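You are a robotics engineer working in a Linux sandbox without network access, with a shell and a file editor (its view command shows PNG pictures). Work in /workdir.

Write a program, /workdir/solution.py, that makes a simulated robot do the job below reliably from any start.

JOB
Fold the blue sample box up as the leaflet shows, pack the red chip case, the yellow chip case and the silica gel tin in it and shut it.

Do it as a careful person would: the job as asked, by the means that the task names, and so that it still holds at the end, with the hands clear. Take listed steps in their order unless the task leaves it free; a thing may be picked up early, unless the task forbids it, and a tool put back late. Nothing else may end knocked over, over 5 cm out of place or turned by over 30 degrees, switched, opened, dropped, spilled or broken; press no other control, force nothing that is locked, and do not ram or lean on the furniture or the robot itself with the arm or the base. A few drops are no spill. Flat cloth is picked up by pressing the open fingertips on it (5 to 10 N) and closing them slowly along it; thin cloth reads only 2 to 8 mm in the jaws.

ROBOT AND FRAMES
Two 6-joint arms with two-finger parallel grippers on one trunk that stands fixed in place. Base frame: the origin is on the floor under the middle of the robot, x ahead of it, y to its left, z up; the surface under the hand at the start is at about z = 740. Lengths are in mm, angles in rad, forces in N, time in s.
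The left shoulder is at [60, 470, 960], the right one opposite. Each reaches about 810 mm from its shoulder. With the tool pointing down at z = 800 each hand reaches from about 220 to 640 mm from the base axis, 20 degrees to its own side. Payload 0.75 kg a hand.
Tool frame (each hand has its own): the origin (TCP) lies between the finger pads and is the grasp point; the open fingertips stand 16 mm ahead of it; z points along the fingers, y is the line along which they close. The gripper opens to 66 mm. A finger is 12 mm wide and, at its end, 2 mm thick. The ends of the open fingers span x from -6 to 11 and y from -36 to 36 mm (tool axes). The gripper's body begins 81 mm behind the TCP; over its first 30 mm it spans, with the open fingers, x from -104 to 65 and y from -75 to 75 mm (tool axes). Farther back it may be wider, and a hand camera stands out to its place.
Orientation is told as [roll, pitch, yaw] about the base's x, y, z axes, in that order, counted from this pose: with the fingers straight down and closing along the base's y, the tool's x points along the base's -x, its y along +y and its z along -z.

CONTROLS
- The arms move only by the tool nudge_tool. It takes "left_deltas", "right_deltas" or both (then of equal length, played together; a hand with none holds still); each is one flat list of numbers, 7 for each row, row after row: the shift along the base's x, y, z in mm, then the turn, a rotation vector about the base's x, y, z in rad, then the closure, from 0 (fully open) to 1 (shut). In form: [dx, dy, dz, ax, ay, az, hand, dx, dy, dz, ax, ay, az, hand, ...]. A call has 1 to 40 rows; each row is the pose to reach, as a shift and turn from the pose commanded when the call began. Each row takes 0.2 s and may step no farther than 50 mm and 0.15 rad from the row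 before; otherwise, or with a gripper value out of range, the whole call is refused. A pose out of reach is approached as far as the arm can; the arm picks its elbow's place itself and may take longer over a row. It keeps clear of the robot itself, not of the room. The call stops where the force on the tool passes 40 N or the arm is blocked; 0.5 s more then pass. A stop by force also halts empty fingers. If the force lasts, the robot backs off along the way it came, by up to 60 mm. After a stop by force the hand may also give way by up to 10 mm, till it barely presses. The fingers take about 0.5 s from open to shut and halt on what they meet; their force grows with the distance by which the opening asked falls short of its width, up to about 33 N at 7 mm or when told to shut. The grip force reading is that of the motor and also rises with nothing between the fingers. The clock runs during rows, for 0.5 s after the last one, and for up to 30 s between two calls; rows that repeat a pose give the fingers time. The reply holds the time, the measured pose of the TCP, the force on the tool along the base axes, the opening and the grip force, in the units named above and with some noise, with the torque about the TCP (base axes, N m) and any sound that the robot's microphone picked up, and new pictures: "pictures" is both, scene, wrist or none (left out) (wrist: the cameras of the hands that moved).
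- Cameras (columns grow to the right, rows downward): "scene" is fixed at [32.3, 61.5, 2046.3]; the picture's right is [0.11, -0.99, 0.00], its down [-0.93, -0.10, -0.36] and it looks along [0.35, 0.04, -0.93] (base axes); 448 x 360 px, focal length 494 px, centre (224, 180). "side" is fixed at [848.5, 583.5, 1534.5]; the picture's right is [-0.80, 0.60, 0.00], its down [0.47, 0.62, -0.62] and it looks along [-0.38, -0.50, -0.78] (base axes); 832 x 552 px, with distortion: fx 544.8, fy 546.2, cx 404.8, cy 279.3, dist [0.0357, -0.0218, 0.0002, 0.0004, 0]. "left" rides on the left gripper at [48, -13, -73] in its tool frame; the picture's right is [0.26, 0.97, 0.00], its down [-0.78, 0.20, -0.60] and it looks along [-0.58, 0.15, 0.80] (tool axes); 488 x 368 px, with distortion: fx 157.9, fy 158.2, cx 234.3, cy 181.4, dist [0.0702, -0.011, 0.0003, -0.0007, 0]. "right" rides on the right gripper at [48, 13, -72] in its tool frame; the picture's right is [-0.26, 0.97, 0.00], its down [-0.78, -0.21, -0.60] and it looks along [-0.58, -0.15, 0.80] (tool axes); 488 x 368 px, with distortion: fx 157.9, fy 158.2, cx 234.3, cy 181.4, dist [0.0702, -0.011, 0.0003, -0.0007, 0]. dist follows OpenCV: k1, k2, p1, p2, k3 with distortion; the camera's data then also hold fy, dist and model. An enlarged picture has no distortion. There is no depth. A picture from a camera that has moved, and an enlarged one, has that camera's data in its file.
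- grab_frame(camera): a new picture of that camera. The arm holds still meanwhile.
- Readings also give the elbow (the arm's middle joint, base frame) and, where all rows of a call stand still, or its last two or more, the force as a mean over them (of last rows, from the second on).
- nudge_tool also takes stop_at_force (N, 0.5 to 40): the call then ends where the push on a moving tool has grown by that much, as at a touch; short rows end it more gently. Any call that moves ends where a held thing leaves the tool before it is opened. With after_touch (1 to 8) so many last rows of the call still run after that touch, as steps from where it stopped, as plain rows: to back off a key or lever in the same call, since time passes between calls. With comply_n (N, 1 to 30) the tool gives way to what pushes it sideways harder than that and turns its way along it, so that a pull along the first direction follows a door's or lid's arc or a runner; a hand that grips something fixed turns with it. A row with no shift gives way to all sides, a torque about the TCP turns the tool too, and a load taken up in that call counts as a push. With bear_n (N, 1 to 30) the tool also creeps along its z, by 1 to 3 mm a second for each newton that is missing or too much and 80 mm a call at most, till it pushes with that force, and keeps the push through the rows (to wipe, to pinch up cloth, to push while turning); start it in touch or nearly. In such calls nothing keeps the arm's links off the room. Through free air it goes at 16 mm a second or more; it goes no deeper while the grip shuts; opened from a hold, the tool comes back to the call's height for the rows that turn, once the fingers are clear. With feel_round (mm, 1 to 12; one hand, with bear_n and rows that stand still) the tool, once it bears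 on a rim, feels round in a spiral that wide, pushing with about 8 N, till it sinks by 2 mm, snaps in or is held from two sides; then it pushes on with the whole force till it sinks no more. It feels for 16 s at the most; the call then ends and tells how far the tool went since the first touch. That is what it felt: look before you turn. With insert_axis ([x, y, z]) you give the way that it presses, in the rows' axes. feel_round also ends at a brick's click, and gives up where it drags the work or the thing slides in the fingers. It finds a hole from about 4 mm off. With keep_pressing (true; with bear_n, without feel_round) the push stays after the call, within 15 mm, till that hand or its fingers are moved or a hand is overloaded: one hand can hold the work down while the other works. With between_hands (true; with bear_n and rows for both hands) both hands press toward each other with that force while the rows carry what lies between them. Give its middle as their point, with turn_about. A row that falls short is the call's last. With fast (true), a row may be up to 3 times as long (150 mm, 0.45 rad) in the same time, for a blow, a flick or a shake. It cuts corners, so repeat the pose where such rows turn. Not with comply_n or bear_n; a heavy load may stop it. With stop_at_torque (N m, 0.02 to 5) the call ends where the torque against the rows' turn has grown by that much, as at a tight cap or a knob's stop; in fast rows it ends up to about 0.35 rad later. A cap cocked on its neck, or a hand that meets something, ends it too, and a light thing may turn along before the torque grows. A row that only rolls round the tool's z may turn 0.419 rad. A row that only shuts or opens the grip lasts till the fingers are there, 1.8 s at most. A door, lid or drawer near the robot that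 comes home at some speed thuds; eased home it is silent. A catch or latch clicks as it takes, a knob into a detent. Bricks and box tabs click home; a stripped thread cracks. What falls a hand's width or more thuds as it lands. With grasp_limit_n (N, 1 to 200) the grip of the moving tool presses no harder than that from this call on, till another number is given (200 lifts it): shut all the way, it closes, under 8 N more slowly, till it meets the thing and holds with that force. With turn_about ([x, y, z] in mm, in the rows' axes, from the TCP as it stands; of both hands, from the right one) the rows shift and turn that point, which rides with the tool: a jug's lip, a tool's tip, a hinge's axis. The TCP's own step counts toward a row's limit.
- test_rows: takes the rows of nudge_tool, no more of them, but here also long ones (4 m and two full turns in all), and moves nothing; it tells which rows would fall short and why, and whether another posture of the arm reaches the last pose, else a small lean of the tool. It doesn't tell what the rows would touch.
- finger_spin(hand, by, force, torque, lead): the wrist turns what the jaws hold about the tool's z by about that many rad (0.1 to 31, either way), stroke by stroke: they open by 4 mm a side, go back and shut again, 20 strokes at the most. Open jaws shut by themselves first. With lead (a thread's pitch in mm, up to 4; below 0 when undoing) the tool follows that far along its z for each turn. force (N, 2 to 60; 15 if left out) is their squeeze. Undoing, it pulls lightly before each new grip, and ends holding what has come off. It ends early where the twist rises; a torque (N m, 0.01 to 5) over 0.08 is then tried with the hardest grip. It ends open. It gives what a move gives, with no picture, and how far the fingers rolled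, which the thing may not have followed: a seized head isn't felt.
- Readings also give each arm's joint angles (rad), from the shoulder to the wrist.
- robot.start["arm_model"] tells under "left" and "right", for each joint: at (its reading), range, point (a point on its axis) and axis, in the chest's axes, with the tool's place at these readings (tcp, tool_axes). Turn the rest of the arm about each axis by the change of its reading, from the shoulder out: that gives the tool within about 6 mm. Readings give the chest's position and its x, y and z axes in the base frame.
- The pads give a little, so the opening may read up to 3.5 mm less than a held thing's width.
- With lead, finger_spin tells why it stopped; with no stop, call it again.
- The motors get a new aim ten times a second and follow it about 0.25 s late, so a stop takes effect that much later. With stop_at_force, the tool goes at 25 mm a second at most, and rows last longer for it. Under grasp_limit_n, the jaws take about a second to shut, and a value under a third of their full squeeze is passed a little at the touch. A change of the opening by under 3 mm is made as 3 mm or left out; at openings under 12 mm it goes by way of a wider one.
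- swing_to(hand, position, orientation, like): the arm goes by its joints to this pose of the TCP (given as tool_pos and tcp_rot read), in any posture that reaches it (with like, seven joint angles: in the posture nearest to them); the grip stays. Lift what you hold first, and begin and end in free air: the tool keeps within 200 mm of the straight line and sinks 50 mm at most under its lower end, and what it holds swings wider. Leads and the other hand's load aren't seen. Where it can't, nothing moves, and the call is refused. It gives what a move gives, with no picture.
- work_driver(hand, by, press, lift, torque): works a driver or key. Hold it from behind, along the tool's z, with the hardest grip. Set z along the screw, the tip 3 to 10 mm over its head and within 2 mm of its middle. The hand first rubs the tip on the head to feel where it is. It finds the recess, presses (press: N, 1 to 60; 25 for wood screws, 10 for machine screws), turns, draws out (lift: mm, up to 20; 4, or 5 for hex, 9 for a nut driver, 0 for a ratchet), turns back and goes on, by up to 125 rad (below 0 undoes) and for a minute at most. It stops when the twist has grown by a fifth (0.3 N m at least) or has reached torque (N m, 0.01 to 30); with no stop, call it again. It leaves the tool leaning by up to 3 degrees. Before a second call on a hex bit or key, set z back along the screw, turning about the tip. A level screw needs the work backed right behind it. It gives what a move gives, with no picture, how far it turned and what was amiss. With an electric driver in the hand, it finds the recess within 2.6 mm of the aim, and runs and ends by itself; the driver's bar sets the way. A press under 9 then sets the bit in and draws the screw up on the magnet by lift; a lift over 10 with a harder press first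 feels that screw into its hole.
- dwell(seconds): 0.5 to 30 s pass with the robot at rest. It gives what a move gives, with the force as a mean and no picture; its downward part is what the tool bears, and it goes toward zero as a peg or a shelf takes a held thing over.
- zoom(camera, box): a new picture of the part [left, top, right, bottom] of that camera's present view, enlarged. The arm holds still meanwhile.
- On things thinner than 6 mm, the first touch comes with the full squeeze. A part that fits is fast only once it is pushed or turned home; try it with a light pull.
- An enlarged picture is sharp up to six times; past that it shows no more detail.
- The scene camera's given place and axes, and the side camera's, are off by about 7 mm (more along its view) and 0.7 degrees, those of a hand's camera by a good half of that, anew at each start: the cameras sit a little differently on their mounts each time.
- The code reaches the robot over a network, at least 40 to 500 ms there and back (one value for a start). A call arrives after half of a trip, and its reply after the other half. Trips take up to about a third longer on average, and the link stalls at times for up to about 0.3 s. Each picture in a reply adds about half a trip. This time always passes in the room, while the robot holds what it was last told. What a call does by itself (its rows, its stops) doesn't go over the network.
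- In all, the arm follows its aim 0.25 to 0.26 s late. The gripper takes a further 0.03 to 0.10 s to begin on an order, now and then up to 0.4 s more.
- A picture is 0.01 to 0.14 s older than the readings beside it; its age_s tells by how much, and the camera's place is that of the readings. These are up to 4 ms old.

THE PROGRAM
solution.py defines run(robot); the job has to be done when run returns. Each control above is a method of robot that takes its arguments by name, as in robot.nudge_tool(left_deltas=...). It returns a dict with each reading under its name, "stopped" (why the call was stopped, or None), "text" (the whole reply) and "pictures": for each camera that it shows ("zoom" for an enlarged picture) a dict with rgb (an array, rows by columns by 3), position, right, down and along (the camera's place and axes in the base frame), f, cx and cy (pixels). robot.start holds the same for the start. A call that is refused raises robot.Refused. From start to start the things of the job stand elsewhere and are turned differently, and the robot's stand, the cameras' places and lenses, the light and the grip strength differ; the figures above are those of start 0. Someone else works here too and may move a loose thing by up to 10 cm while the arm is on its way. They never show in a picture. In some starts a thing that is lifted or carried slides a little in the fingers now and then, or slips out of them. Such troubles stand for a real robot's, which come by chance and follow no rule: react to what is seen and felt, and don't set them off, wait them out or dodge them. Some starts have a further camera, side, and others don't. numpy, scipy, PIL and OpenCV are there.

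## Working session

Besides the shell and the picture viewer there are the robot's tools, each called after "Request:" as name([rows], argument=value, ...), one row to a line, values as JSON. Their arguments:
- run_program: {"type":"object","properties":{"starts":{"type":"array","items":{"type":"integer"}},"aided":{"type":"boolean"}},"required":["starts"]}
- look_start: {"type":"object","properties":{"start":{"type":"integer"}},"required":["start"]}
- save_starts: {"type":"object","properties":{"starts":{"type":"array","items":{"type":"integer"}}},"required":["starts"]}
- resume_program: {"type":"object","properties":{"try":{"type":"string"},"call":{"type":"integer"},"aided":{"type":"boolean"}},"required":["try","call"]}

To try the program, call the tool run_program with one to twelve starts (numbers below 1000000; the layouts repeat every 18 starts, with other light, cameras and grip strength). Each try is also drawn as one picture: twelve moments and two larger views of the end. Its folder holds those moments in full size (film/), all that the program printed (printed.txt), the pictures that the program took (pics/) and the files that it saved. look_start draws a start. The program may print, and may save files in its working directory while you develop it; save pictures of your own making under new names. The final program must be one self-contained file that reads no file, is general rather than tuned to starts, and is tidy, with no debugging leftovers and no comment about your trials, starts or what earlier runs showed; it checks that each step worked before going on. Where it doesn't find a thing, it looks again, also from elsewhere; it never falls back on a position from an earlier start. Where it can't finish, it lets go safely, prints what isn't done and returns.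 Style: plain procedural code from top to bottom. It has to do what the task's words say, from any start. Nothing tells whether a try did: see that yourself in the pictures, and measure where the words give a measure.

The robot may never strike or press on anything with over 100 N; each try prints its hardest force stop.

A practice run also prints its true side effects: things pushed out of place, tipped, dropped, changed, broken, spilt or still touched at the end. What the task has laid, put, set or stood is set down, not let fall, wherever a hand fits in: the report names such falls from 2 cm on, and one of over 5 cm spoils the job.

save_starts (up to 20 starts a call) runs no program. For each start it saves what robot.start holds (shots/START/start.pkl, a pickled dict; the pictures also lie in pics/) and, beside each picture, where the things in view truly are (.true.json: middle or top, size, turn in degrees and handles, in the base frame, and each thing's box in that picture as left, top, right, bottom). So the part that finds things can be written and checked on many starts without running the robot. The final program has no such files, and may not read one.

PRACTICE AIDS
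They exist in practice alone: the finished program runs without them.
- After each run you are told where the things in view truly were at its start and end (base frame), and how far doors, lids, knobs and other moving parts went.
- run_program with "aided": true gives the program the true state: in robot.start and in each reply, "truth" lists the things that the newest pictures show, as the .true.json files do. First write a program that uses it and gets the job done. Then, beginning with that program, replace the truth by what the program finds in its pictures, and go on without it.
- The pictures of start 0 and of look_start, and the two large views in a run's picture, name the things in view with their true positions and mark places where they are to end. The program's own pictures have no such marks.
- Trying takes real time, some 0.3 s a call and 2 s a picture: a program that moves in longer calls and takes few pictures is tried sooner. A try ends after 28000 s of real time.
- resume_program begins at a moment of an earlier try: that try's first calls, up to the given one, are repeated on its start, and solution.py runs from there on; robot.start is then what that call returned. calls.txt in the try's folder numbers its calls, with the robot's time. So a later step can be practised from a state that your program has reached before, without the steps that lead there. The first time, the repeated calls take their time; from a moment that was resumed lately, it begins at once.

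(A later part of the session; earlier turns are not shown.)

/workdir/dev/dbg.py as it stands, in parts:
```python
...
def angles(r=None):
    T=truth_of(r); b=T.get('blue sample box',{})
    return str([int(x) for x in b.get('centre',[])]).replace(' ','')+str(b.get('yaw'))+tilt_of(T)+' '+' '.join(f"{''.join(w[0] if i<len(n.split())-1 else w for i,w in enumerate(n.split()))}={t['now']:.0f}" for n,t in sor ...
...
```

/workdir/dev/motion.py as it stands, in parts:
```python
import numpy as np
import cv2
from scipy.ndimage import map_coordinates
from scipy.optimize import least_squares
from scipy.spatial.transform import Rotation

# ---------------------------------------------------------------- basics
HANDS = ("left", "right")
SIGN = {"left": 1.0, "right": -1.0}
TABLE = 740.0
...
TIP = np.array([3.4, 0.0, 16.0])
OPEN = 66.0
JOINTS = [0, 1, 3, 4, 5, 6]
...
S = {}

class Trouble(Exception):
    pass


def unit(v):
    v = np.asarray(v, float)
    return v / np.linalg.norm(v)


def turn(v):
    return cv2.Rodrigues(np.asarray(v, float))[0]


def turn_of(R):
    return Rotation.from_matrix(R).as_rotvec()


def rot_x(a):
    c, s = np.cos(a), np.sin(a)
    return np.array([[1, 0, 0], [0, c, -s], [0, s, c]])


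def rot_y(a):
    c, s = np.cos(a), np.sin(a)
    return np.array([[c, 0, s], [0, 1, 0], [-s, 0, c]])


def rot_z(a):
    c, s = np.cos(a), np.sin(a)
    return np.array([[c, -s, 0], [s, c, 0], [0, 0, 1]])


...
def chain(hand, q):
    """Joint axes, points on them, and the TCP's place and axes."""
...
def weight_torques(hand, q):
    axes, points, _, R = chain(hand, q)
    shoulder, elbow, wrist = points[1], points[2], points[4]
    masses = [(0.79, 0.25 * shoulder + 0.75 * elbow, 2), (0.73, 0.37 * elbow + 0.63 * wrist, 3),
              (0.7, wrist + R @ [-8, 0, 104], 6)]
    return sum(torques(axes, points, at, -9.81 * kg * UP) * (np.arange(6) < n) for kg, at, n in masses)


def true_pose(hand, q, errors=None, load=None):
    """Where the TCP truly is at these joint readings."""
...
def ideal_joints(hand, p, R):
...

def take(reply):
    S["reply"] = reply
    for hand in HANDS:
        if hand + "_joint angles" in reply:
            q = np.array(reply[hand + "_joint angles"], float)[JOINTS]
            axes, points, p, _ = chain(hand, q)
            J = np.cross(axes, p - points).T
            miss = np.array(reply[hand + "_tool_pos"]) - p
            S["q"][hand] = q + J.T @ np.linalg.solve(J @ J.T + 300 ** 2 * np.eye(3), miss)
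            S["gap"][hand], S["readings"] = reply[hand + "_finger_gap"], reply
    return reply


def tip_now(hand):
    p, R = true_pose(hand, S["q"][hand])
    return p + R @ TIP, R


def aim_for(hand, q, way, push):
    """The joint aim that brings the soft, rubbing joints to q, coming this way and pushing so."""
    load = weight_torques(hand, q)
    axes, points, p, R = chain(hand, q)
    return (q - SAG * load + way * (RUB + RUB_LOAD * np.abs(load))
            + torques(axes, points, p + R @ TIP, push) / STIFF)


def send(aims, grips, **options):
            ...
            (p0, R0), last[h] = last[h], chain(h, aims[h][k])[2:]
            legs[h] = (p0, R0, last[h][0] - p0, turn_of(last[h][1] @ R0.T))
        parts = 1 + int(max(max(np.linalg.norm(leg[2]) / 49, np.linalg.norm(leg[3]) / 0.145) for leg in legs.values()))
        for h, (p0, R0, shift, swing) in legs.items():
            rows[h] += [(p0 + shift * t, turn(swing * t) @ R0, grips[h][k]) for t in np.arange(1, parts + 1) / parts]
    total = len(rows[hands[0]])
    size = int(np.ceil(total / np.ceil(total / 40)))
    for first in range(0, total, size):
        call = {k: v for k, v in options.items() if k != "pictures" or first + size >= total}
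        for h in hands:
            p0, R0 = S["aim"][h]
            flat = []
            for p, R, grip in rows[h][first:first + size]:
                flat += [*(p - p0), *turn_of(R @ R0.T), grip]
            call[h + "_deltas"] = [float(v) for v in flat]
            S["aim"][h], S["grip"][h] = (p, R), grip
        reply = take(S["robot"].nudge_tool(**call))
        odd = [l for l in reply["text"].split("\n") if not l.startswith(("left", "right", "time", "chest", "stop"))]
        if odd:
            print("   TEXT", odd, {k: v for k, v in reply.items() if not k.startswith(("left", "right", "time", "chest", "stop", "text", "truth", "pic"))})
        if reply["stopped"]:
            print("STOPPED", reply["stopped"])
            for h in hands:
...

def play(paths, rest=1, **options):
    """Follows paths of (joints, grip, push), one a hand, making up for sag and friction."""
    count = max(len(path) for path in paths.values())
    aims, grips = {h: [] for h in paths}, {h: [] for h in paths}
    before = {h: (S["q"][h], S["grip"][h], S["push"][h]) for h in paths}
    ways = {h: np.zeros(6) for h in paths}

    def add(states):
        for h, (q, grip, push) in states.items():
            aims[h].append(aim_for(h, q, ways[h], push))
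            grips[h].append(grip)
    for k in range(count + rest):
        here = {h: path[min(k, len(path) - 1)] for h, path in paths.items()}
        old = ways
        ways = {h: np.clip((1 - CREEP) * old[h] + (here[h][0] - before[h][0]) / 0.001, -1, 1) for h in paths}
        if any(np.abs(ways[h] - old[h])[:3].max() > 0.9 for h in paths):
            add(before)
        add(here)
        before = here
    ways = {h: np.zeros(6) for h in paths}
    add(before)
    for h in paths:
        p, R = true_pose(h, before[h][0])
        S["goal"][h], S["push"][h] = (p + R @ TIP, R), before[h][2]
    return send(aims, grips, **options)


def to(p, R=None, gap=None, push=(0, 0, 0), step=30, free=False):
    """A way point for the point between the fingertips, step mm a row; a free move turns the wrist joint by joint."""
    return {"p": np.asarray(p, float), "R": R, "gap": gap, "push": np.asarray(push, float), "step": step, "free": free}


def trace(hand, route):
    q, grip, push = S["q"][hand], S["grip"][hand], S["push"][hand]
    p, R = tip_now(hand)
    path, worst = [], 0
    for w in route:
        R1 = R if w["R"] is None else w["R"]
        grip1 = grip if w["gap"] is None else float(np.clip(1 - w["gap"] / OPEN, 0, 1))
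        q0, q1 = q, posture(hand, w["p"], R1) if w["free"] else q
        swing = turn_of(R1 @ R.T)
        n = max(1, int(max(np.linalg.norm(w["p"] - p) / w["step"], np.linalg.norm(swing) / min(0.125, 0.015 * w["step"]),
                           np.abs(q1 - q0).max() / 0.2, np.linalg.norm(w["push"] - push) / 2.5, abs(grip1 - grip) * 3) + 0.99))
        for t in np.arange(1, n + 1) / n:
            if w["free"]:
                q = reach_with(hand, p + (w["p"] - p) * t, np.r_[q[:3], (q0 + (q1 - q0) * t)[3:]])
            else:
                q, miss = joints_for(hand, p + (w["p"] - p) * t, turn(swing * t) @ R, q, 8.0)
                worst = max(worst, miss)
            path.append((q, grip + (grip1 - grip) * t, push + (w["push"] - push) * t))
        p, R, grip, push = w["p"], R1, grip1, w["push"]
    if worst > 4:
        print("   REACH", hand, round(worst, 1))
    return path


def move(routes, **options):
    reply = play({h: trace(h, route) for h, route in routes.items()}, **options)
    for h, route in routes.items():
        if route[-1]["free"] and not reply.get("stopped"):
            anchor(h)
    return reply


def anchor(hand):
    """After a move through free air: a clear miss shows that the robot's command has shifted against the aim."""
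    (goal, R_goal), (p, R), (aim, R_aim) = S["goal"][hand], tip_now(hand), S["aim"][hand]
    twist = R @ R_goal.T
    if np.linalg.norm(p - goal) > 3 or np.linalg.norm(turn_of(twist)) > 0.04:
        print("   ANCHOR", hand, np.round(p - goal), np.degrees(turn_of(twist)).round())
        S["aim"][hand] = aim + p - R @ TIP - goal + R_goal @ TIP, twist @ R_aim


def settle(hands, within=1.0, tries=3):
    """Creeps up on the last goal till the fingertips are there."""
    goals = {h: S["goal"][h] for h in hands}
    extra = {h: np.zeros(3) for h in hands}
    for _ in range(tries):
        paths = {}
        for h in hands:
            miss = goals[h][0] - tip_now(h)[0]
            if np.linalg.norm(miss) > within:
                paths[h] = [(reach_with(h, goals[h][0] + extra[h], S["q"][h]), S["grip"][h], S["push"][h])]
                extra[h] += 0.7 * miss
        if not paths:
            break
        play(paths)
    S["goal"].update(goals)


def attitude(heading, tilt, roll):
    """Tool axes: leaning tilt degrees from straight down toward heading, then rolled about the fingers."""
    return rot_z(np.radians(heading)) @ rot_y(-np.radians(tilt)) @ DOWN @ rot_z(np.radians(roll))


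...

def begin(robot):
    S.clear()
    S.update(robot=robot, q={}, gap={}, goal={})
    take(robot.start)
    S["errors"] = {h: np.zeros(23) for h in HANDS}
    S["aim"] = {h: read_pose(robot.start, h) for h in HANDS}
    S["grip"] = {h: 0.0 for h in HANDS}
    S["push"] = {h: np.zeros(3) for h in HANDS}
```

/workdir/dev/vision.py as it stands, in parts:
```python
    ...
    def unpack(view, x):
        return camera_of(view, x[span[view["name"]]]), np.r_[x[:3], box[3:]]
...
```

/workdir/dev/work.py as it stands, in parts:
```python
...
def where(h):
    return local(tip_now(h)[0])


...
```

View /workdir/view/a.png

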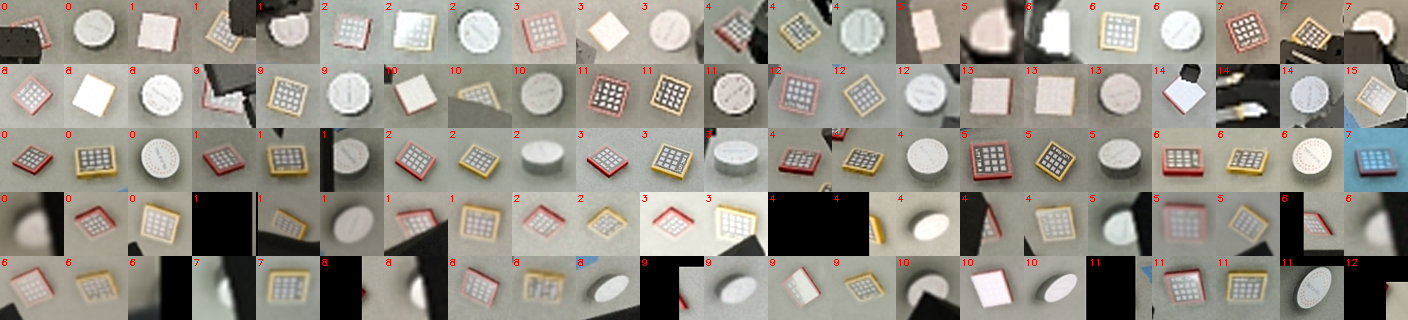

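```bash
mkdir -p /workdir/src && cd /workdir/src && python - <<'E'
m=open('../dev/motion.py').read()
m=m.replace('''import numpy as np
import cv2
from scipy.ndimage import map_coordinates
from scipy.optimize import least_squares
from scipy.spatial.transform import Rotation
''','''"""Folds the sample box, packs the two chip cases and the silica gel tin in it, and shuts it."""
from itertools import product

import cv2
import numpy as np
from numpy import radians as rad
from scipy.ndimage import map_coordinates
from scipy.spatial import ConvexHull
from scipy.spatial.transform import Rotation
''')
m=m.replace('''class Trouble(Exception):
    pass
''','''class Trouble(Exception):
    """A step has not gone as it should."""


def require(condition, trouble):
    if not condition:
        raise Trouble(trouble)
''')
a=m.index('def take(reply)'); b=m.index('def tip_now')
m=m[:a]+'''def take(reply):
    """Notes a reply's readings, with the joint angles sharpened by the finer reading of the TCP."""
    for hand in HANDS:
        if hand + "_joint angles" in reply:
            q = np.array(reply[hand + "_joint angles"], float)[JOINTS]
            axes, points, p, _ = chain(hand, q)
            J = np.cross(axes, p - points).T
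            miss = np.array(reply[hand + "_tool_pos"]) - p
            S["q"][hand] = q + J.T @ np.linalg.solve(J @ J.T + 300 ** 2 * np.eye(3), miss)
            S["gap"][hand] = reply[hand + "_finger_gap"]
    S["clicked"] |= "click" in str(reply.get("heard"))
    return reply


'''+m[b:]
a=m.index('            call[h + "_deltas"]'); b=m.index('def play(')
m=m[:a]+'''            call[h + "_deltas"], ends[h] = [float(v) for v in flat], ((p, R), grip)
        reply = take(S["robot"].nudge_tool(**call))
        for h in hands:
            S["aim"][h], S["grip"][h] = ends[h]
            if reply["stopped"]:
                S["aim"][h], S["push"][h] = chain(h, aim_for(h, S["q"][h], 0, np.zeros(3)))[2:], np.zeros(3)
                S["grip"][h] = 1 - S["gap"][h] / OPEN if ends[h][1] < 1 else 1.0
        require(not reply["stopped"], reply["stopped"])
    return reply


'''+m[b:]
m=m.replace('''        call = {k: v for k, v in options.items() if k != "pictures" or first + size >= total}
''','''        call, ends = {k: v for k, v in options.items() if k != "pictures" or first + size >= total}, {}
''')
m=m.replace('''    if worst > 4:
        print("   REACH", hand, round(worst, 1))
''','''    require(worst < 15, "a place is out of the " + hand + " hand's reach")
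''')
m=m.replace('''route[-1]["free"] and not reply.get("stopped"):''','''route[-1]["free"]:''')
m=m.replace('''        print("   ANCHOR", hand, np.round(p - goal), np.degrees(turn_of(twist)).round())
''','')
a=m.index('def settle('); b=m.index('def attitude')
m=m[:a]+m[b:]
m=m[:m.index('def begin(')]
open('p1.py','w').write(m)
E
cat > p2.py <<'E'
# ---------------------------------------------------------------- the box's model
# Box frame: origin under the middle of the floor panel, v toward the lid, z up, and u across,
# from the side of the hand nearer the lid ("-") to that of the hand nearer the front ("+").

CARD = 2.7


def both_halves(half):
    return half + [(-u, v) for u, v in half[::-1]]


def make_panels():
    """name, parent, a point of the crease, the crease's axis, outline in the flat blank."""
    panels = [
        ("floor", None, (0, 0), (1, 0), both_halves([(81.5, -86.6), (81.5, 86.6)])),
        ("front", "floor", (0, -86.6), (-1, 0), both_halves([(81.5, -86.6), (83.1, -92), (83.1, -137.6)])),
        ("top", "front", (0, -137.6), (-1, 0), both_halves([(78.7, -137.6), (78.5, -144.4)])),
        ("inner", "top", (0, -144.4), (-1, 0),
         both_halves([(78.5, -144.4), (75, -192), (63, -192), (60, -195), (30, -195), (27, -192)])),
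        ("back", "floor", (0, 86.6), (1, 0), both_halves([(81.5, 86.6), (81.5, 137.5)])),
        ("lid", "back", (0, 137.5), (1, 0), both_halves([(77.8, 137.5), (77.8, 300.4)])),
        ("flap", "lid", (0, 300.4), (1, 0), both_halves([(72, 300.4), (60.2, 342)]))]
    wing = [(77, 143.8), (85.7, 145.4), (93.5, 150.5), (103, 160.6), (111.7, 174), (120.1, 190.7), (120.1, 276), (77, 293)]
    ear = [(84.8, 83.2), (84.8, 141.5), (120.2, 141.5), (130.6, 121.5), (130.6, 83.2)]
    for s, tag in ((-1, "-"), (1, "+")):
        panels += [
            ("side" + tag, "floor", (81.5 * s, 0), (0, -s),
             [(u * s, v) for u, v in [(81.5, -83.2), (132.7, -83.2), (132.7, 83.2), (81.5, 83.2)]]),
            ("front_ear" + tag, "side" + tag, (0, -83.2), (-1, 0), [(u * s, -v) for u, v in ear]),
            ("back_ear" + tag, "side" + tag, (0, 83.2), (1, 0), [(u * s, v) for u, v in ear]),
            ("wing" + tag, "lid", (77 * s, 0), (0, -s), [(u * s, v) for u, v in wing])]
    return panels


PANELS = make_panels()
PART = {panel[0]: i for i, panel in enumerate(PANELS)}


def make_blank():
    """The flat blank as a picture of panel numbers, 1 mm a pixel, with the origin at (400, 400)."""
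    blank = np.full((801, 801), 99, np.uint8)
    for i, panel in enumerate(PANELS):
        cv2.fillPoly(blank, [np.round(np.array(panel[4])[:, ::-1] + 400).astype(np.int32)], i)
    return blank


BLANK = make_blank()


def panel_at(flat):
    cell = np.clip(np.round(flat[..., :2] + 400), 0, 800).astype(int)
    return BLANK[cell[..., 0], cell[..., 1]]


def make_rim():
    """Points along the panels' outlines: panel, place, outward direction."""
    rim = []
    for i, panel in enumerate(PANELS):
        poly = np.array(panel[4], float)
        sense = np.sign(cv2.contourArea(poly.astype(np.float32), True))
        for a, b in zip(poly, np.roll(poly, -1, 0)):
            length = np.linalg.norm(b - a)
            if length > 7:
                d = (b - a) / length
                for t in np.linspace(1.5, length - 1.5, 2 * max(1, int(length / 6)) + 1)[1::2]:
                    rim.append([i, *(a + d * t), CARD / 2, sense * d[1], -sense * d[0], 0])
    rim = np.array(rim)
    return rim[:, 0].astype(int), rim[:, 1:4], rim[:, 4:7]


RIM_PANEL, RIM_AT, RIM_OUT = make_rim()
RIM_CUT = panel_at(RIM_AT + 1.5 * RIM_OUT) == 99


def panel_frames(box):
    """box = x, y, yaw and the fold of each panel after the floor; gives each panel's turn and shift."""
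    Rs, ts = [rot_z(box[2]) * [S["mirror"], 1, 1]], [np.array([box[0], box[1], TABLE])]
    for i, (_, parent, at, axis, _) in enumerate(PANELS[1:], 1):
        Q = rot_x(axis[0] * box[2 + i]) if axis[0] else rot_y(axis[1] * box[2 + i])
        pivot = np.array([*at, CARD / 2])
        Rs.append(Rs[PART[parent]] @ Q)
        ts.append(ts[PART[parent]] + Rs[PART[parent]] @ (pivot - Q @ pivot))
    return np.array(Rs), np.array(ts)


def placed(frames, panels, flat):
    """Points of the flat blank, carried along by their panels."""
    return np.einsum("nij,nj->ni", frames[0][panels], flat) + frames[1][panels]


def rim_points(box):
    return placed(panel_frames(box), RIM_PANEL, RIM_AT)


def box_hulls(box):
    Rs, ts = panel_frames(box)
    return [np.array([[u, v, CARD / 2] for u, v in panel[4]]) @ R.T + t for panel, R, t in zip(PANELS, Rs, ts)]


def first_hit(frames, eye, points):
    """How far beyond each point the sight line through it first meets the card; below 0 where it is hidden."""
    length = np.linalg.norm(points - eye, axis=1)
    origins = np.einsum("pi,pij->pj", eye - frames[1], frames[0])[:, None]
    rays = np.einsum("ni,pij->pnj", (points - eye) / length[:, None], frames[0])
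    far = (CARD / 2 - origins[..., 2]) / (rays[..., 2] + 1e-9)
    hits = (panel_at(origins + far[..., None] * rays) == np.arange(len(PANELS))[:, None]) & (far > 0)
    return np.where(hits, far, np.inf).min(0) - length


def named(name):
    """The places in the box's state of the folds with this name; without its sign it means both."""
    return [2 + i for part, i in PART.items() if name in (part, part.rstrip("+-"))]


def folds(name):
    return np.degrees(S["box"][named(name)])


def expect(**angles):
    for name, angle in angles.items():
        S["box"][named(name)] = rad(angle)


# ---------------------------------------------------------------- the hands' shape and room

def block(xs, ys, zs):
    return np.array(list(product(xs, ys, zs)), float)


FINGER = np.vstack([block((-2, 9), (0, 2), (16,)), block((-27, 28), (3, 23), (-45,)), block((-22, 22), (5, 25), (-81,))])
BODY = {hand: [block((-24, 24), (-75, 75), (-81, -115)), block((20, 63), np.array([-13, 13]) - 13 * SIGN[hand], (-64, -92)),
               block((-106, -20), (-22, 22), (-84, -135)), block((-30, 30), (-30, 30), (-115, -220))] for hand in HANDS}
FINGER_FACES = ConvexHull(FINGER).equations
BODY_FACES = {hand: [ConvexHull(piece).equations for piece in BODY[hand]] for hand in HANDS}
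STAND = block((100, 140, 180), np.arange(-650, 651, 15), (770, 835))


def arm_hulls(hand, q, gap):
    """Convex pieces of the gripper, the two fingers first, and of the arm."""
    p, R = true_pose(hand, q)
    pieces = [(FINGER + [0, gap / 2, 0]) * [1, s, 1] for s in (1, -1)] + BODY[hand]
    points = chain(hand, q + S["errors"][hand][:6])[1] + S["errors"][hand][12:15]
    cube = block((-28, 28), (-28, 28), (-28, 28))
    return [piece @ R.T + p for piece in pieces] + [np.vstack([cube + points[2], cube + points[4]]),
                                                    np.vstack([1.5 * cube + points[1], 1.5 * cube + points[2]])]


def ease(hand, tip, R, near=STAND[:1], gap=None):
    """The least margin of a pose to the arm's limits and to these points; with a gap, the fingers count too."""
    p = tip - R @ TIP
    q = np.degrees(ideal_joints(hand, p, R))
    stretch = np.linalg.norm(p - 199.75 * R[:, 2] - [60, 470 * SIGN[hand], 960])
    least = min((600 - stretch) / 1.5, 1.5 * (q[4] - 10), 2 * (122 - q[4]), 172 - np.abs(q[[2, 3, 5]]).max(), 2 * (68 - q[1]),
                (np.vstack(BODY[hand]) @ R[2]).min() + p[2] - TABLE)
    if least < -10:
        return least
    local = (np.vstack([STAND, near]) - p) @ R
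    local = local[np.linalg.norm(local, axis=1) < 260]
    rooms = [(local, faces, 0) for faces in BODY_FACES[hand]]
    if gap is not None:
        rooms.append((np.column_stack([local[:, 0], np.abs(local[:, 1]) - gap / 2, local[:, 2]]), FINGER_FACES, 8))
    return min([least] + [(points @ faces[:, :3].T + faces[:, 3]).max(1).min(initial=99) + extra for points, faces, extra in rooms])


# ---------------------------------------------------------------- pictures

def make_view(name, picture):
    """A picture without distortion, with all that is needed to place its camera."""
    rgb, f = picture["rgb"], picture["f"]
    if "dist" in picture:
        K = np.array([[f, 0, picture["cx"] - 0.5], [0, picture.get("fy", f), picture["cy"] - 0.5], [0, 0, 1]])
        ideal = K.copy()
        ideal[1, 1] = f
        maps = cv2.initUndistortRectifyMap(K, np.asarray(picture["dist"], float), None, ideal, rgb.shape[1::-1], cv2.CV_32FC1)
        rgb = cv2.remap(rgb, *maps, cv2.INTER_CUBIC)
    U, _, V = np.linalg.svd(np.column_stack([picture[k] for k in ("right", "down", "along")]))
    rgb = cv2.GaussianBlur(rgb.astype(np.float32), (0, 0), 0.7)
    return {"name": name, "rgb": rgb, "blue": rgb[..., 2] - rgb[..., 0], "bright": rgb.mean(2),
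            "f": f, "centre": np.array([picture["cx"], picture["cy"]]) - 0.5,
            "read": (np.array(picture["position"], float), U @ V), "q": dict(S["q"]), "gap": dict(S["gap"]),
            "load": weight_torques(name, S["q"][name]) if name in HANDS else None}


def views_of(reply):
    return [make_view(name, picture) for name, picture in reply["pictures"].items()]


def scene():
    return make_view("scene", take(S["robot"].grab_frame(camera="scene"))["pictures"]["scene"])


def scene_around(points, margin):
    """An enlarged picture of the scene camera that holds these points."""
    wide = S["wide"]
    camera = camera_of(wide)
    px = project(wide, camera, points)
    pad = margin * wide["f"] / np.linalg.norm(np.mean(points, 0) - camera[0])
    size = np.array(wide["rgb"].shape[1::-1], float)
    low = np.clip(px.min(0) - pad, 0, size - 40)
    high = np.clip(px.max(0) + pad, low + 40, size)
    reply = take(S["robot"].zoom(camera="scene", box=[float(v) for v in (*low, *high)]))
    return make_view("scene", reply["pictures"]["zoom"])


def camera_of(view, errors=None):
    """The camera's true place and axes."""
    name, (at, axes) = view["name"], view["read"]
    e = S["errors"][name] if errors is None else errors
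    if name not in HANDS:
        return at + e[:3], turn(e[3:]) @ axes
    p0, R0 = chain(name, view["q"][name])[2:]
    p, R = true_pose(name, view["q"][name], e, view["load"])
    return p + R @ (R0.T @ (at - p0) + e[17:20]), R @ turn(e[20:23]) @ R0.T @ axes


def project(view, camera, points):
    local = (np.atleast_2d(points) - camera[0]) @ camera[1]
    return view["centre"] + view["f"] * local[:, :2] / np.maximum(local[:, 2:], 1e-3)


def robot_mask(view, camera):
    """The pixels that the arms may cover."""
    mask, near = np.zeros(view["rgb"].shape[:2], np.uint8), 12.0
    for hand in HANDS:
        hulls = arm_hulls(hand, view["q"][hand], view["gap"][hand])
        for hull in hulls[:2] if hand == view["name"] else hulls:
            local = (hull - camera[0]) @ camera[1]
            ahead, behind = local[local[:, 2] >= near], local[local[:, 2] < near]
            local = np.array(list(ahead) + [a + (b - a) * (a[2] - near) / (a[2] - b[2]) for a in ahead for b in behind])
            if len(local) > 2:
                px = np.round(view["centre"] + view["f"] * local[:, :2] / local[:, 2:]).astype(np.int32)
                cv2.fillPoly(mask, [cv2.convexHull(px)], 1)
    return cv2.dilate(mask, np.ones((5, 5), np.uint8))


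def sample(image, px, fill=0.0, order=1):
    return map_coordinates(image, [px[..., 1], px[..., 0]], order=order, cval=fill)


def is_blue(blue, bright):
    return blue > 12 + 0.12 * bright


def plan_of(view, image, xs, ys, z=TABLE):
    """The picture as it lies on a level plane: rows along x, columns along y."""
    X, Y = np.meshgrid(xs, ys, indexing="ij")
    px = project(view, camera_of(view), np.column_stack([X.ravel(), Y.ravel(), np.full(X.size, z)]))
    px = np.clip(px, -99, 9999).reshape(*X.shape, 2).astype(np.float32)
    return cv2.remap(image, px[..., 0], px[..., 1], cv2.INTER_LINEAR)


# ---------------------------------------------------------------- finding the box

def model_edges(view, camera, box, inner):
    """Where the box's blue should end in a view: at its outline and, if inner, at the brown cut edges within it."""
    frames = panel_frames(box)
    world, face = placed(frames, RIM_PANEL, RIM_AT), frames[0][RIM_PANEL][:, :, 2]
    out = np.einsum("nij,nj->ni", frames[0][RIM_PANEL], RIM_OUT)
    depth = (world - camera[0]) @ camera[1][:, 2]
    pixel, along = np.maximum(depth, 20) / view["f"], np.cross(out, face)
    across = np.cross(along, world - camera[0])
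    sight = np.linalg.norm(across, axis=1) / np.linalg.norm(world - camera[0], axis=1)
    across /= np.linalg.norm(across, axis=1)[:, None] + 1e-9
    cut = RIM_CUT & (((camera[0] - world) * out).sum(1) > 0)
    slant, spread = (face * across).sum(1), (out * across).sum(1)
    seen = (depth > 20) & (sight > 0.4) & (first_hit(frames, camera[0], world + 0.8 * out) > -4)
    found = []
    for way in (1, -1):
        side = np.where(cut, -1, 1) * way * np.sign(slant)
        corner = world + face * (side * CARD / 2)[:, None]
        def card(mm):
            return np.isfinite(first_hit(frames, camera[0], corner + across * (way * mm)[:, None]))
        outline = (way * spread > 0.12) & ~card(1 + 2 * pixel) & ~card(3.5 + 3 * pixel)
        stripe = inner & cut & (CARD * np.abs(slant) > 1.8 * pixel) & card(-1.5 - pixel)
        for i in np.flatnonzero(seen & (outline | stripe)):
            found.append([RIM_PANEL[i], *(RIM_AT[i] + [0, 0, side[i] * CARD / 2]), *corner[i], *along[i], *(way * across[i]), outline[i]])
    found = np.array(found).reshape(-1, 14)
    px = project(view, camera, found[:, 4:7])
    normal = (project(view, camera, found[:, 4:7] + found[:, 7:10]) - px)[:, ::-1] * [1, -1]
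    normal *= np.sign(((project(view, camera, found[:, 4:7] + found[:, 10:13]) - px) * normal).sum(1))[:, None]
    return found[:, 0].astype(int), found[:, 1:4], px, normal / (np.linalg.norm(normal, axis=1)[:, None] + 1e-9), found[:, 13] > 0


def find_edges(view, camera, box, reach):
    """Matches the model's edges with the places where the picture's blue ends, within reach pixels."""
    panel, flat, px, normal, outline = model_edges(view, camera, box, reach <= 8)
    steps = np.arange(-reach - 3, reach + 3.01, 0.5)
    line = px[:, None] + steps[None, :, None] * normal[:, None]
    blue, bright = sample(view["blue"], line), sample(view["bright"], line)
    hidden = sample(robot_mask(view, camera), line, 1, 0)
    beyond = np.where(outline[:, None], blue[:, 12:], np.minimum(blue[:, 9:-3], blue[:, 11:-1]))
    good = (is_blue(blue[:, :-12], bright[:, :-12]) & (beyond < 0.45 * blue[:, :-12])
            & (bright[:, 12:] > 0.45 * bright[:, :-12]) & (hidden[:, 12:] + hidden[:, :-12] == 0))
    drop = np.where(good, blue[:, 4:-8] - blue[:, 8:-4], 0)
    best, rows = (drop * (1 - 0.5 * np.abs(steps[6:-6]) / reach)).argmax(1), np.arange(len(px))
    found = (drop[rows, best] > 6) & (best > 0) & (best < drop.shape[1] - 1)
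    near = np.clip(best[:, None] + np.arange(-3, 4), 0, drop.shape[1] - 1)
    weight = np.maximum(drop[rows[:, None], near] - 0.5 * drop[rows, best][:, None], 0) + 1e-9
    shift = (weight * steps[6:-6][near]).sum(1) / weight.sum(1)
    return {"panel": panel[found], "flat": flat[found], "normal": normal[found], "px": (px + shift[:, None] * normal)[found],
            "sought": panel[hidden[:, len(steps) // 2] == 0]}


def fit_edges(views, start, spread, unpack, reaches):
    """Robust least squares over the values that unpack(view, x) turns into a camera and a box.
    Also gives, for each panel, how many edge points were met and how many were sought."""
    x = start.copy()
    for reach in reaches:
        edges, slopes = [find_edges(view, *unpack(view, x), reach) for view in views], []
        for view, e in zip(views, edges):
            def misses(y):
                camera, box = unpack(view, y)
                return ((project(view, camera, placed(panel_frames(box), e["panel"], e["flat"])) - e["px"]) * e["normal"]).sum(1)
            r = misses(x)
            J = np.zeros((len(r), len(x)))
            for i in view["uses"][spread[view["uses"]] > 0]:
                J[:, i] = (misses(x + 0.01 * spread * (np.arange(len(x)) == i)) - r) / 0.01
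            slopes.append((r, J))
        r, J = np.concatenate([s[0] for s in slopes]), np.vstack([s[1] for s in slopes])
        prior = np.divide(x - start, spread, out=np.zeros(len(x)), where=spread > 0)
        step = np.zeros(len(x))
        for _ in range(6):
            w = 1 / (1 + ((r + J @ step) / (0.3 * reach)) ** 2) / (0.5 * reach) ** 2
            step = -np.linalg.solve(J.T @ (J * w[:, None]) + np.eye(len(x)), J.T @ (w * r) + prior)
        x += step * spread
    met = np.concatenate([e["panel"] for e in edges])[np.abs(r + J @ step) < 1.3]
    return x, np.bincount(met, minlength=len(PANELS)), np.bincount(np.concatenate([e["sought"] for e in edges]), minlength=len(PANELS))


def search_box(view, box):
    """Tries all places and turns of the box, folded as given, on the blue of a view from above."""
    cell, half = 4.0, 95
    xs, ys = np.arange(230 - half * cell, 680 + half * cell, cell), np.arange(-400 - half * cell, 400 + half * cell, cell)
    score = np.where(is_blue(view["blue"], view["bright"]), 1, -1).astype(np.float32) * (robot_mask(view, camera_of(view)) == 0)
    plan, eye, best = plan_of(view, score, xs, ys), camera_of(view)[0] - [420, 0, TABLE], (-np.inf, box)
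    for yaw in rad(np.arange(0, 360, 3)):
        shape = np.zeros((2 * half + 1,) * 2, np.uint8)
        for hull in box_hulls(np.r_[0, 0, yaw, box[3:]]):
            shadow = eye + (hull - [0, 0, TABLE] - eye) * eye[2] / (eye[2] + TABLE - hull[:, 2:])
            cv2.fillPoly(shape, [np.round(shadow[:, 1::-1] / cell + half).astype(np.int32)], 1)
        pattern = 2.0 * shape - cv2.dilate(shape, np.ones((11, 11), np.uint8))
        match = cv2.matchTemplate(plan, pattern.astype(np.float32), cv2.TM_CCORR) / np.abs(pattern).sum()
        i, j = np.unravel_index(match.argmax(), match.shape)
        if match[i, j] > best[0]:
            best = (match[i, j], np.r_[xs[i + half], ys[j + half], yaw, box[3:]])
    return best[1]


def fit_all(views, box, box_spread, spreads, reaches):
    """Fits the box and, as far as their spreads let them, the errors of the cameras and arms."""
    ends = np.cumsum([len(box)] + [len(s) for s in spreads.values()])
    span = {name: slice(a, b) for name, a, b in zip(spreads, ends, ends[1:])}
    for view in views:
        view["uses"] = np.r_[0:len(box), span[view["name"]]]
    x, met, sought = fit_edges(views, np.concatenate([box] + [S["errors"][name] for name in spreads]),
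                               np.concatenate([box_spread, *spreads.values()]),
                               lambda view, x: (camera_of(view, x[span[view["name"]]]), x[:len(box)]), reaches)
    return x[:len(box)], {name: x[span[name]] for name in spreads}, met, sought


E
cat > p3.py <<'E'
# ---------------------------------------------------------------- looking

ARM_SPREAD = np.r_[0.02, 0.02, 0.02, 0.05, 0.05, 0.05, 0, 0.001, 0.003, 0.005, 0.005, 0, 8, 8, 6, 0.008, 0.008,
                   2, 2, 2, 0.006, 0.006, 0.006]
FIRST_SPREADS = {"scene": np.r_[6, 6, 8, 0.01, 0.01, 0.01], "left": ARM_SPREAD, "right": ARM_SPREAD}
LATER_SPREADS = {"scene": np.zeros(6), **{hand: np.r_[np.zeros(17), 1.5, 1.5, 1.5, 0.005, 0.005, 0.005] for hand in HANDS}}


def aside(hand):
    return np.array([290, 350 * SIGN[hand], TABLE + 225]), attitude(-42 * SIGN[hand], 14, 0)


def withdraw(hand):
    """Straight up, and then aside."""
    p = tip_now(hand)[0]
    return [to([p[0], p[1], max(p[2], TABLE + 175)], step=35), to(*aside(hand), OPEN, step=45, free=True)]


def look(*loose):
    """Takes the hands aside and finds the box, and the folds named, which are only roughly known."""
    views = views_of(move({h: withdraw(h) for h in HANDS}, rest=2, pictures="wrist"))
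    spread = np.r_[10, 10, 0.07, np.full(len(PANELS) - 1, 0.01)]
    spread[[i for name in loose for i in named(name)]] = 0.15
    guess = S["box"]
    for _ in range(2):
        box, _, met, sought = fit_all([scene_around(rim_points(guess), 35)] + views, guess, spread, LATER_SPREADS, (24, 16, 10, 7, 5, 3, 2))
        if met.sum() > 0.5 * sought.sum():
            S["box"], S["seen"] = box, met / np.maximum(sought, 1)
            return lay(box[:3])
        guess = search_box(scene(), S["box"])
    raise Trouble("the box is not where and how it should be")


def survey():
    """Finds the flat blank, and from views of it the errors of the arms and cameras."""
    looks = [(-40, 150, 170, -40, 5, 0), (-50, 90, 110, -50, 20, 0), (-20, 110, 100, -95, 35, 60), (20, 120, 100, -90, 35, -50),
             (-40, 150, 90, -50, 10, -110), (-70, 140, 100, 0, 35, -60), (-60, 150, 90, -10, 30, 60), (-50, 150, 80, -50, 5, 100)]
    for _ in range(3):
        box = search_box(scene(), S["box"])
        S["mirror"] = 1 if np.cos(box[2]) > 0 else -1
        views = [scene_around(rim_points(box), 50)]
        x, y = np.clip(rim_points(box).mean(0)[:2], (380, -120), (500, 120))
        for dx, dy, dz, heading, tilt, roll in looks:
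            views += views_of(move({h: [to([x + dx, y + dy * SIGN[h], TABLE + dz], attitude(heading * SIGN[h], tilt, roll * SIGN[h]),
                                           step=40, free=True)] for h in HANDS}, rest=2, pictures="wrist"))
        move({h: withdraw(h) for h in HANDS})
        views.append(scene_around(rim_points(box), 50))
        box, errors, met, sought = fit_all(views, box, np.r_[30, 30, 0.1, np.zeros(len(PANELS) - 1)], FIRST_SPREADS,
                                           (28, 22, 16, 10, 6, 4, 2, 2))
        if met.sum() > 0.7 * sought.sum():
            S["box"], S["errors"] = box, errors
            return lay(box[:3])
    raise Trouble("the flat box was not found")


E
cat ../dev/model.py | head -5; ls ../runs/008_start0; python - <<'E'
import json,glob
for f in sorted(glob.glob('/workdir/runs/008_start0/pics/*zoom*.json'))[:2]:
    from PIL import Image
    print(json.load(open(f)), Image.open(f[:-4]+'png').size)
E
```

```text
from base import *
T=2.7
HALF=[(0,-192),(27,-192),(30,-195),(60,-195),(63,-192),(75,-192),(78.7,-137.6),(83.1,-137.6),None,(84.8,-141.5),(120.2,-141.5),(130.6,-121.5),(130.6,-83.2),(132.7,-83.2),(132.7,83.2),(130.6,83.2),(130.6,121.5),(120.2,141.5),(84.8,141.5),None,
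(77.8,143.8),(85.7,145.4),(93.5,150.5),(103,160.6),(111.7,174),(120.1,190.7),(120.1,276),(77.8,293),(77.8,300.4),(72,300.4),(60.2,342),(0,342)]
def outline(step=5):
calls.txt
cp_cal.pkl
film
film.png
ov00.png
ov01.png
ov02.png
ov03.png
ov04.png
ov05.png
ov06.png
ov07.png
ov08.png
ov09.png
ov10.png
ov11.png
ov12.png
ov13.png
ov14.png
ov15.png
ov16.png
ov17.png
pics
printed.txt
solution.py
views.pkl
{'position': [32.3, 61.5, 2046.3], 'right': [0.1107, -0.9939, 0.0], 'down': [-0.9285, -0.1034, -0.3568], 'along': [0.3546, 0.0395, -0.9342], 'f': 946.4, 'cx': 215.1, 'cy': 127.4, 'age_s': 0.079} (448, 360)
{'position': [848.5, 583.5, 1534.5], 'right': [-0.7983, 0.6023, 0.0], 'down': [0.471, 0.6243, -0.6233], 'along': [-0.3754, -0.4975, -0.782], 'f': 1088.6, 'cx': 387.5, 'cy': 238.5, 'age_s': 0.074} (832, 550)
```

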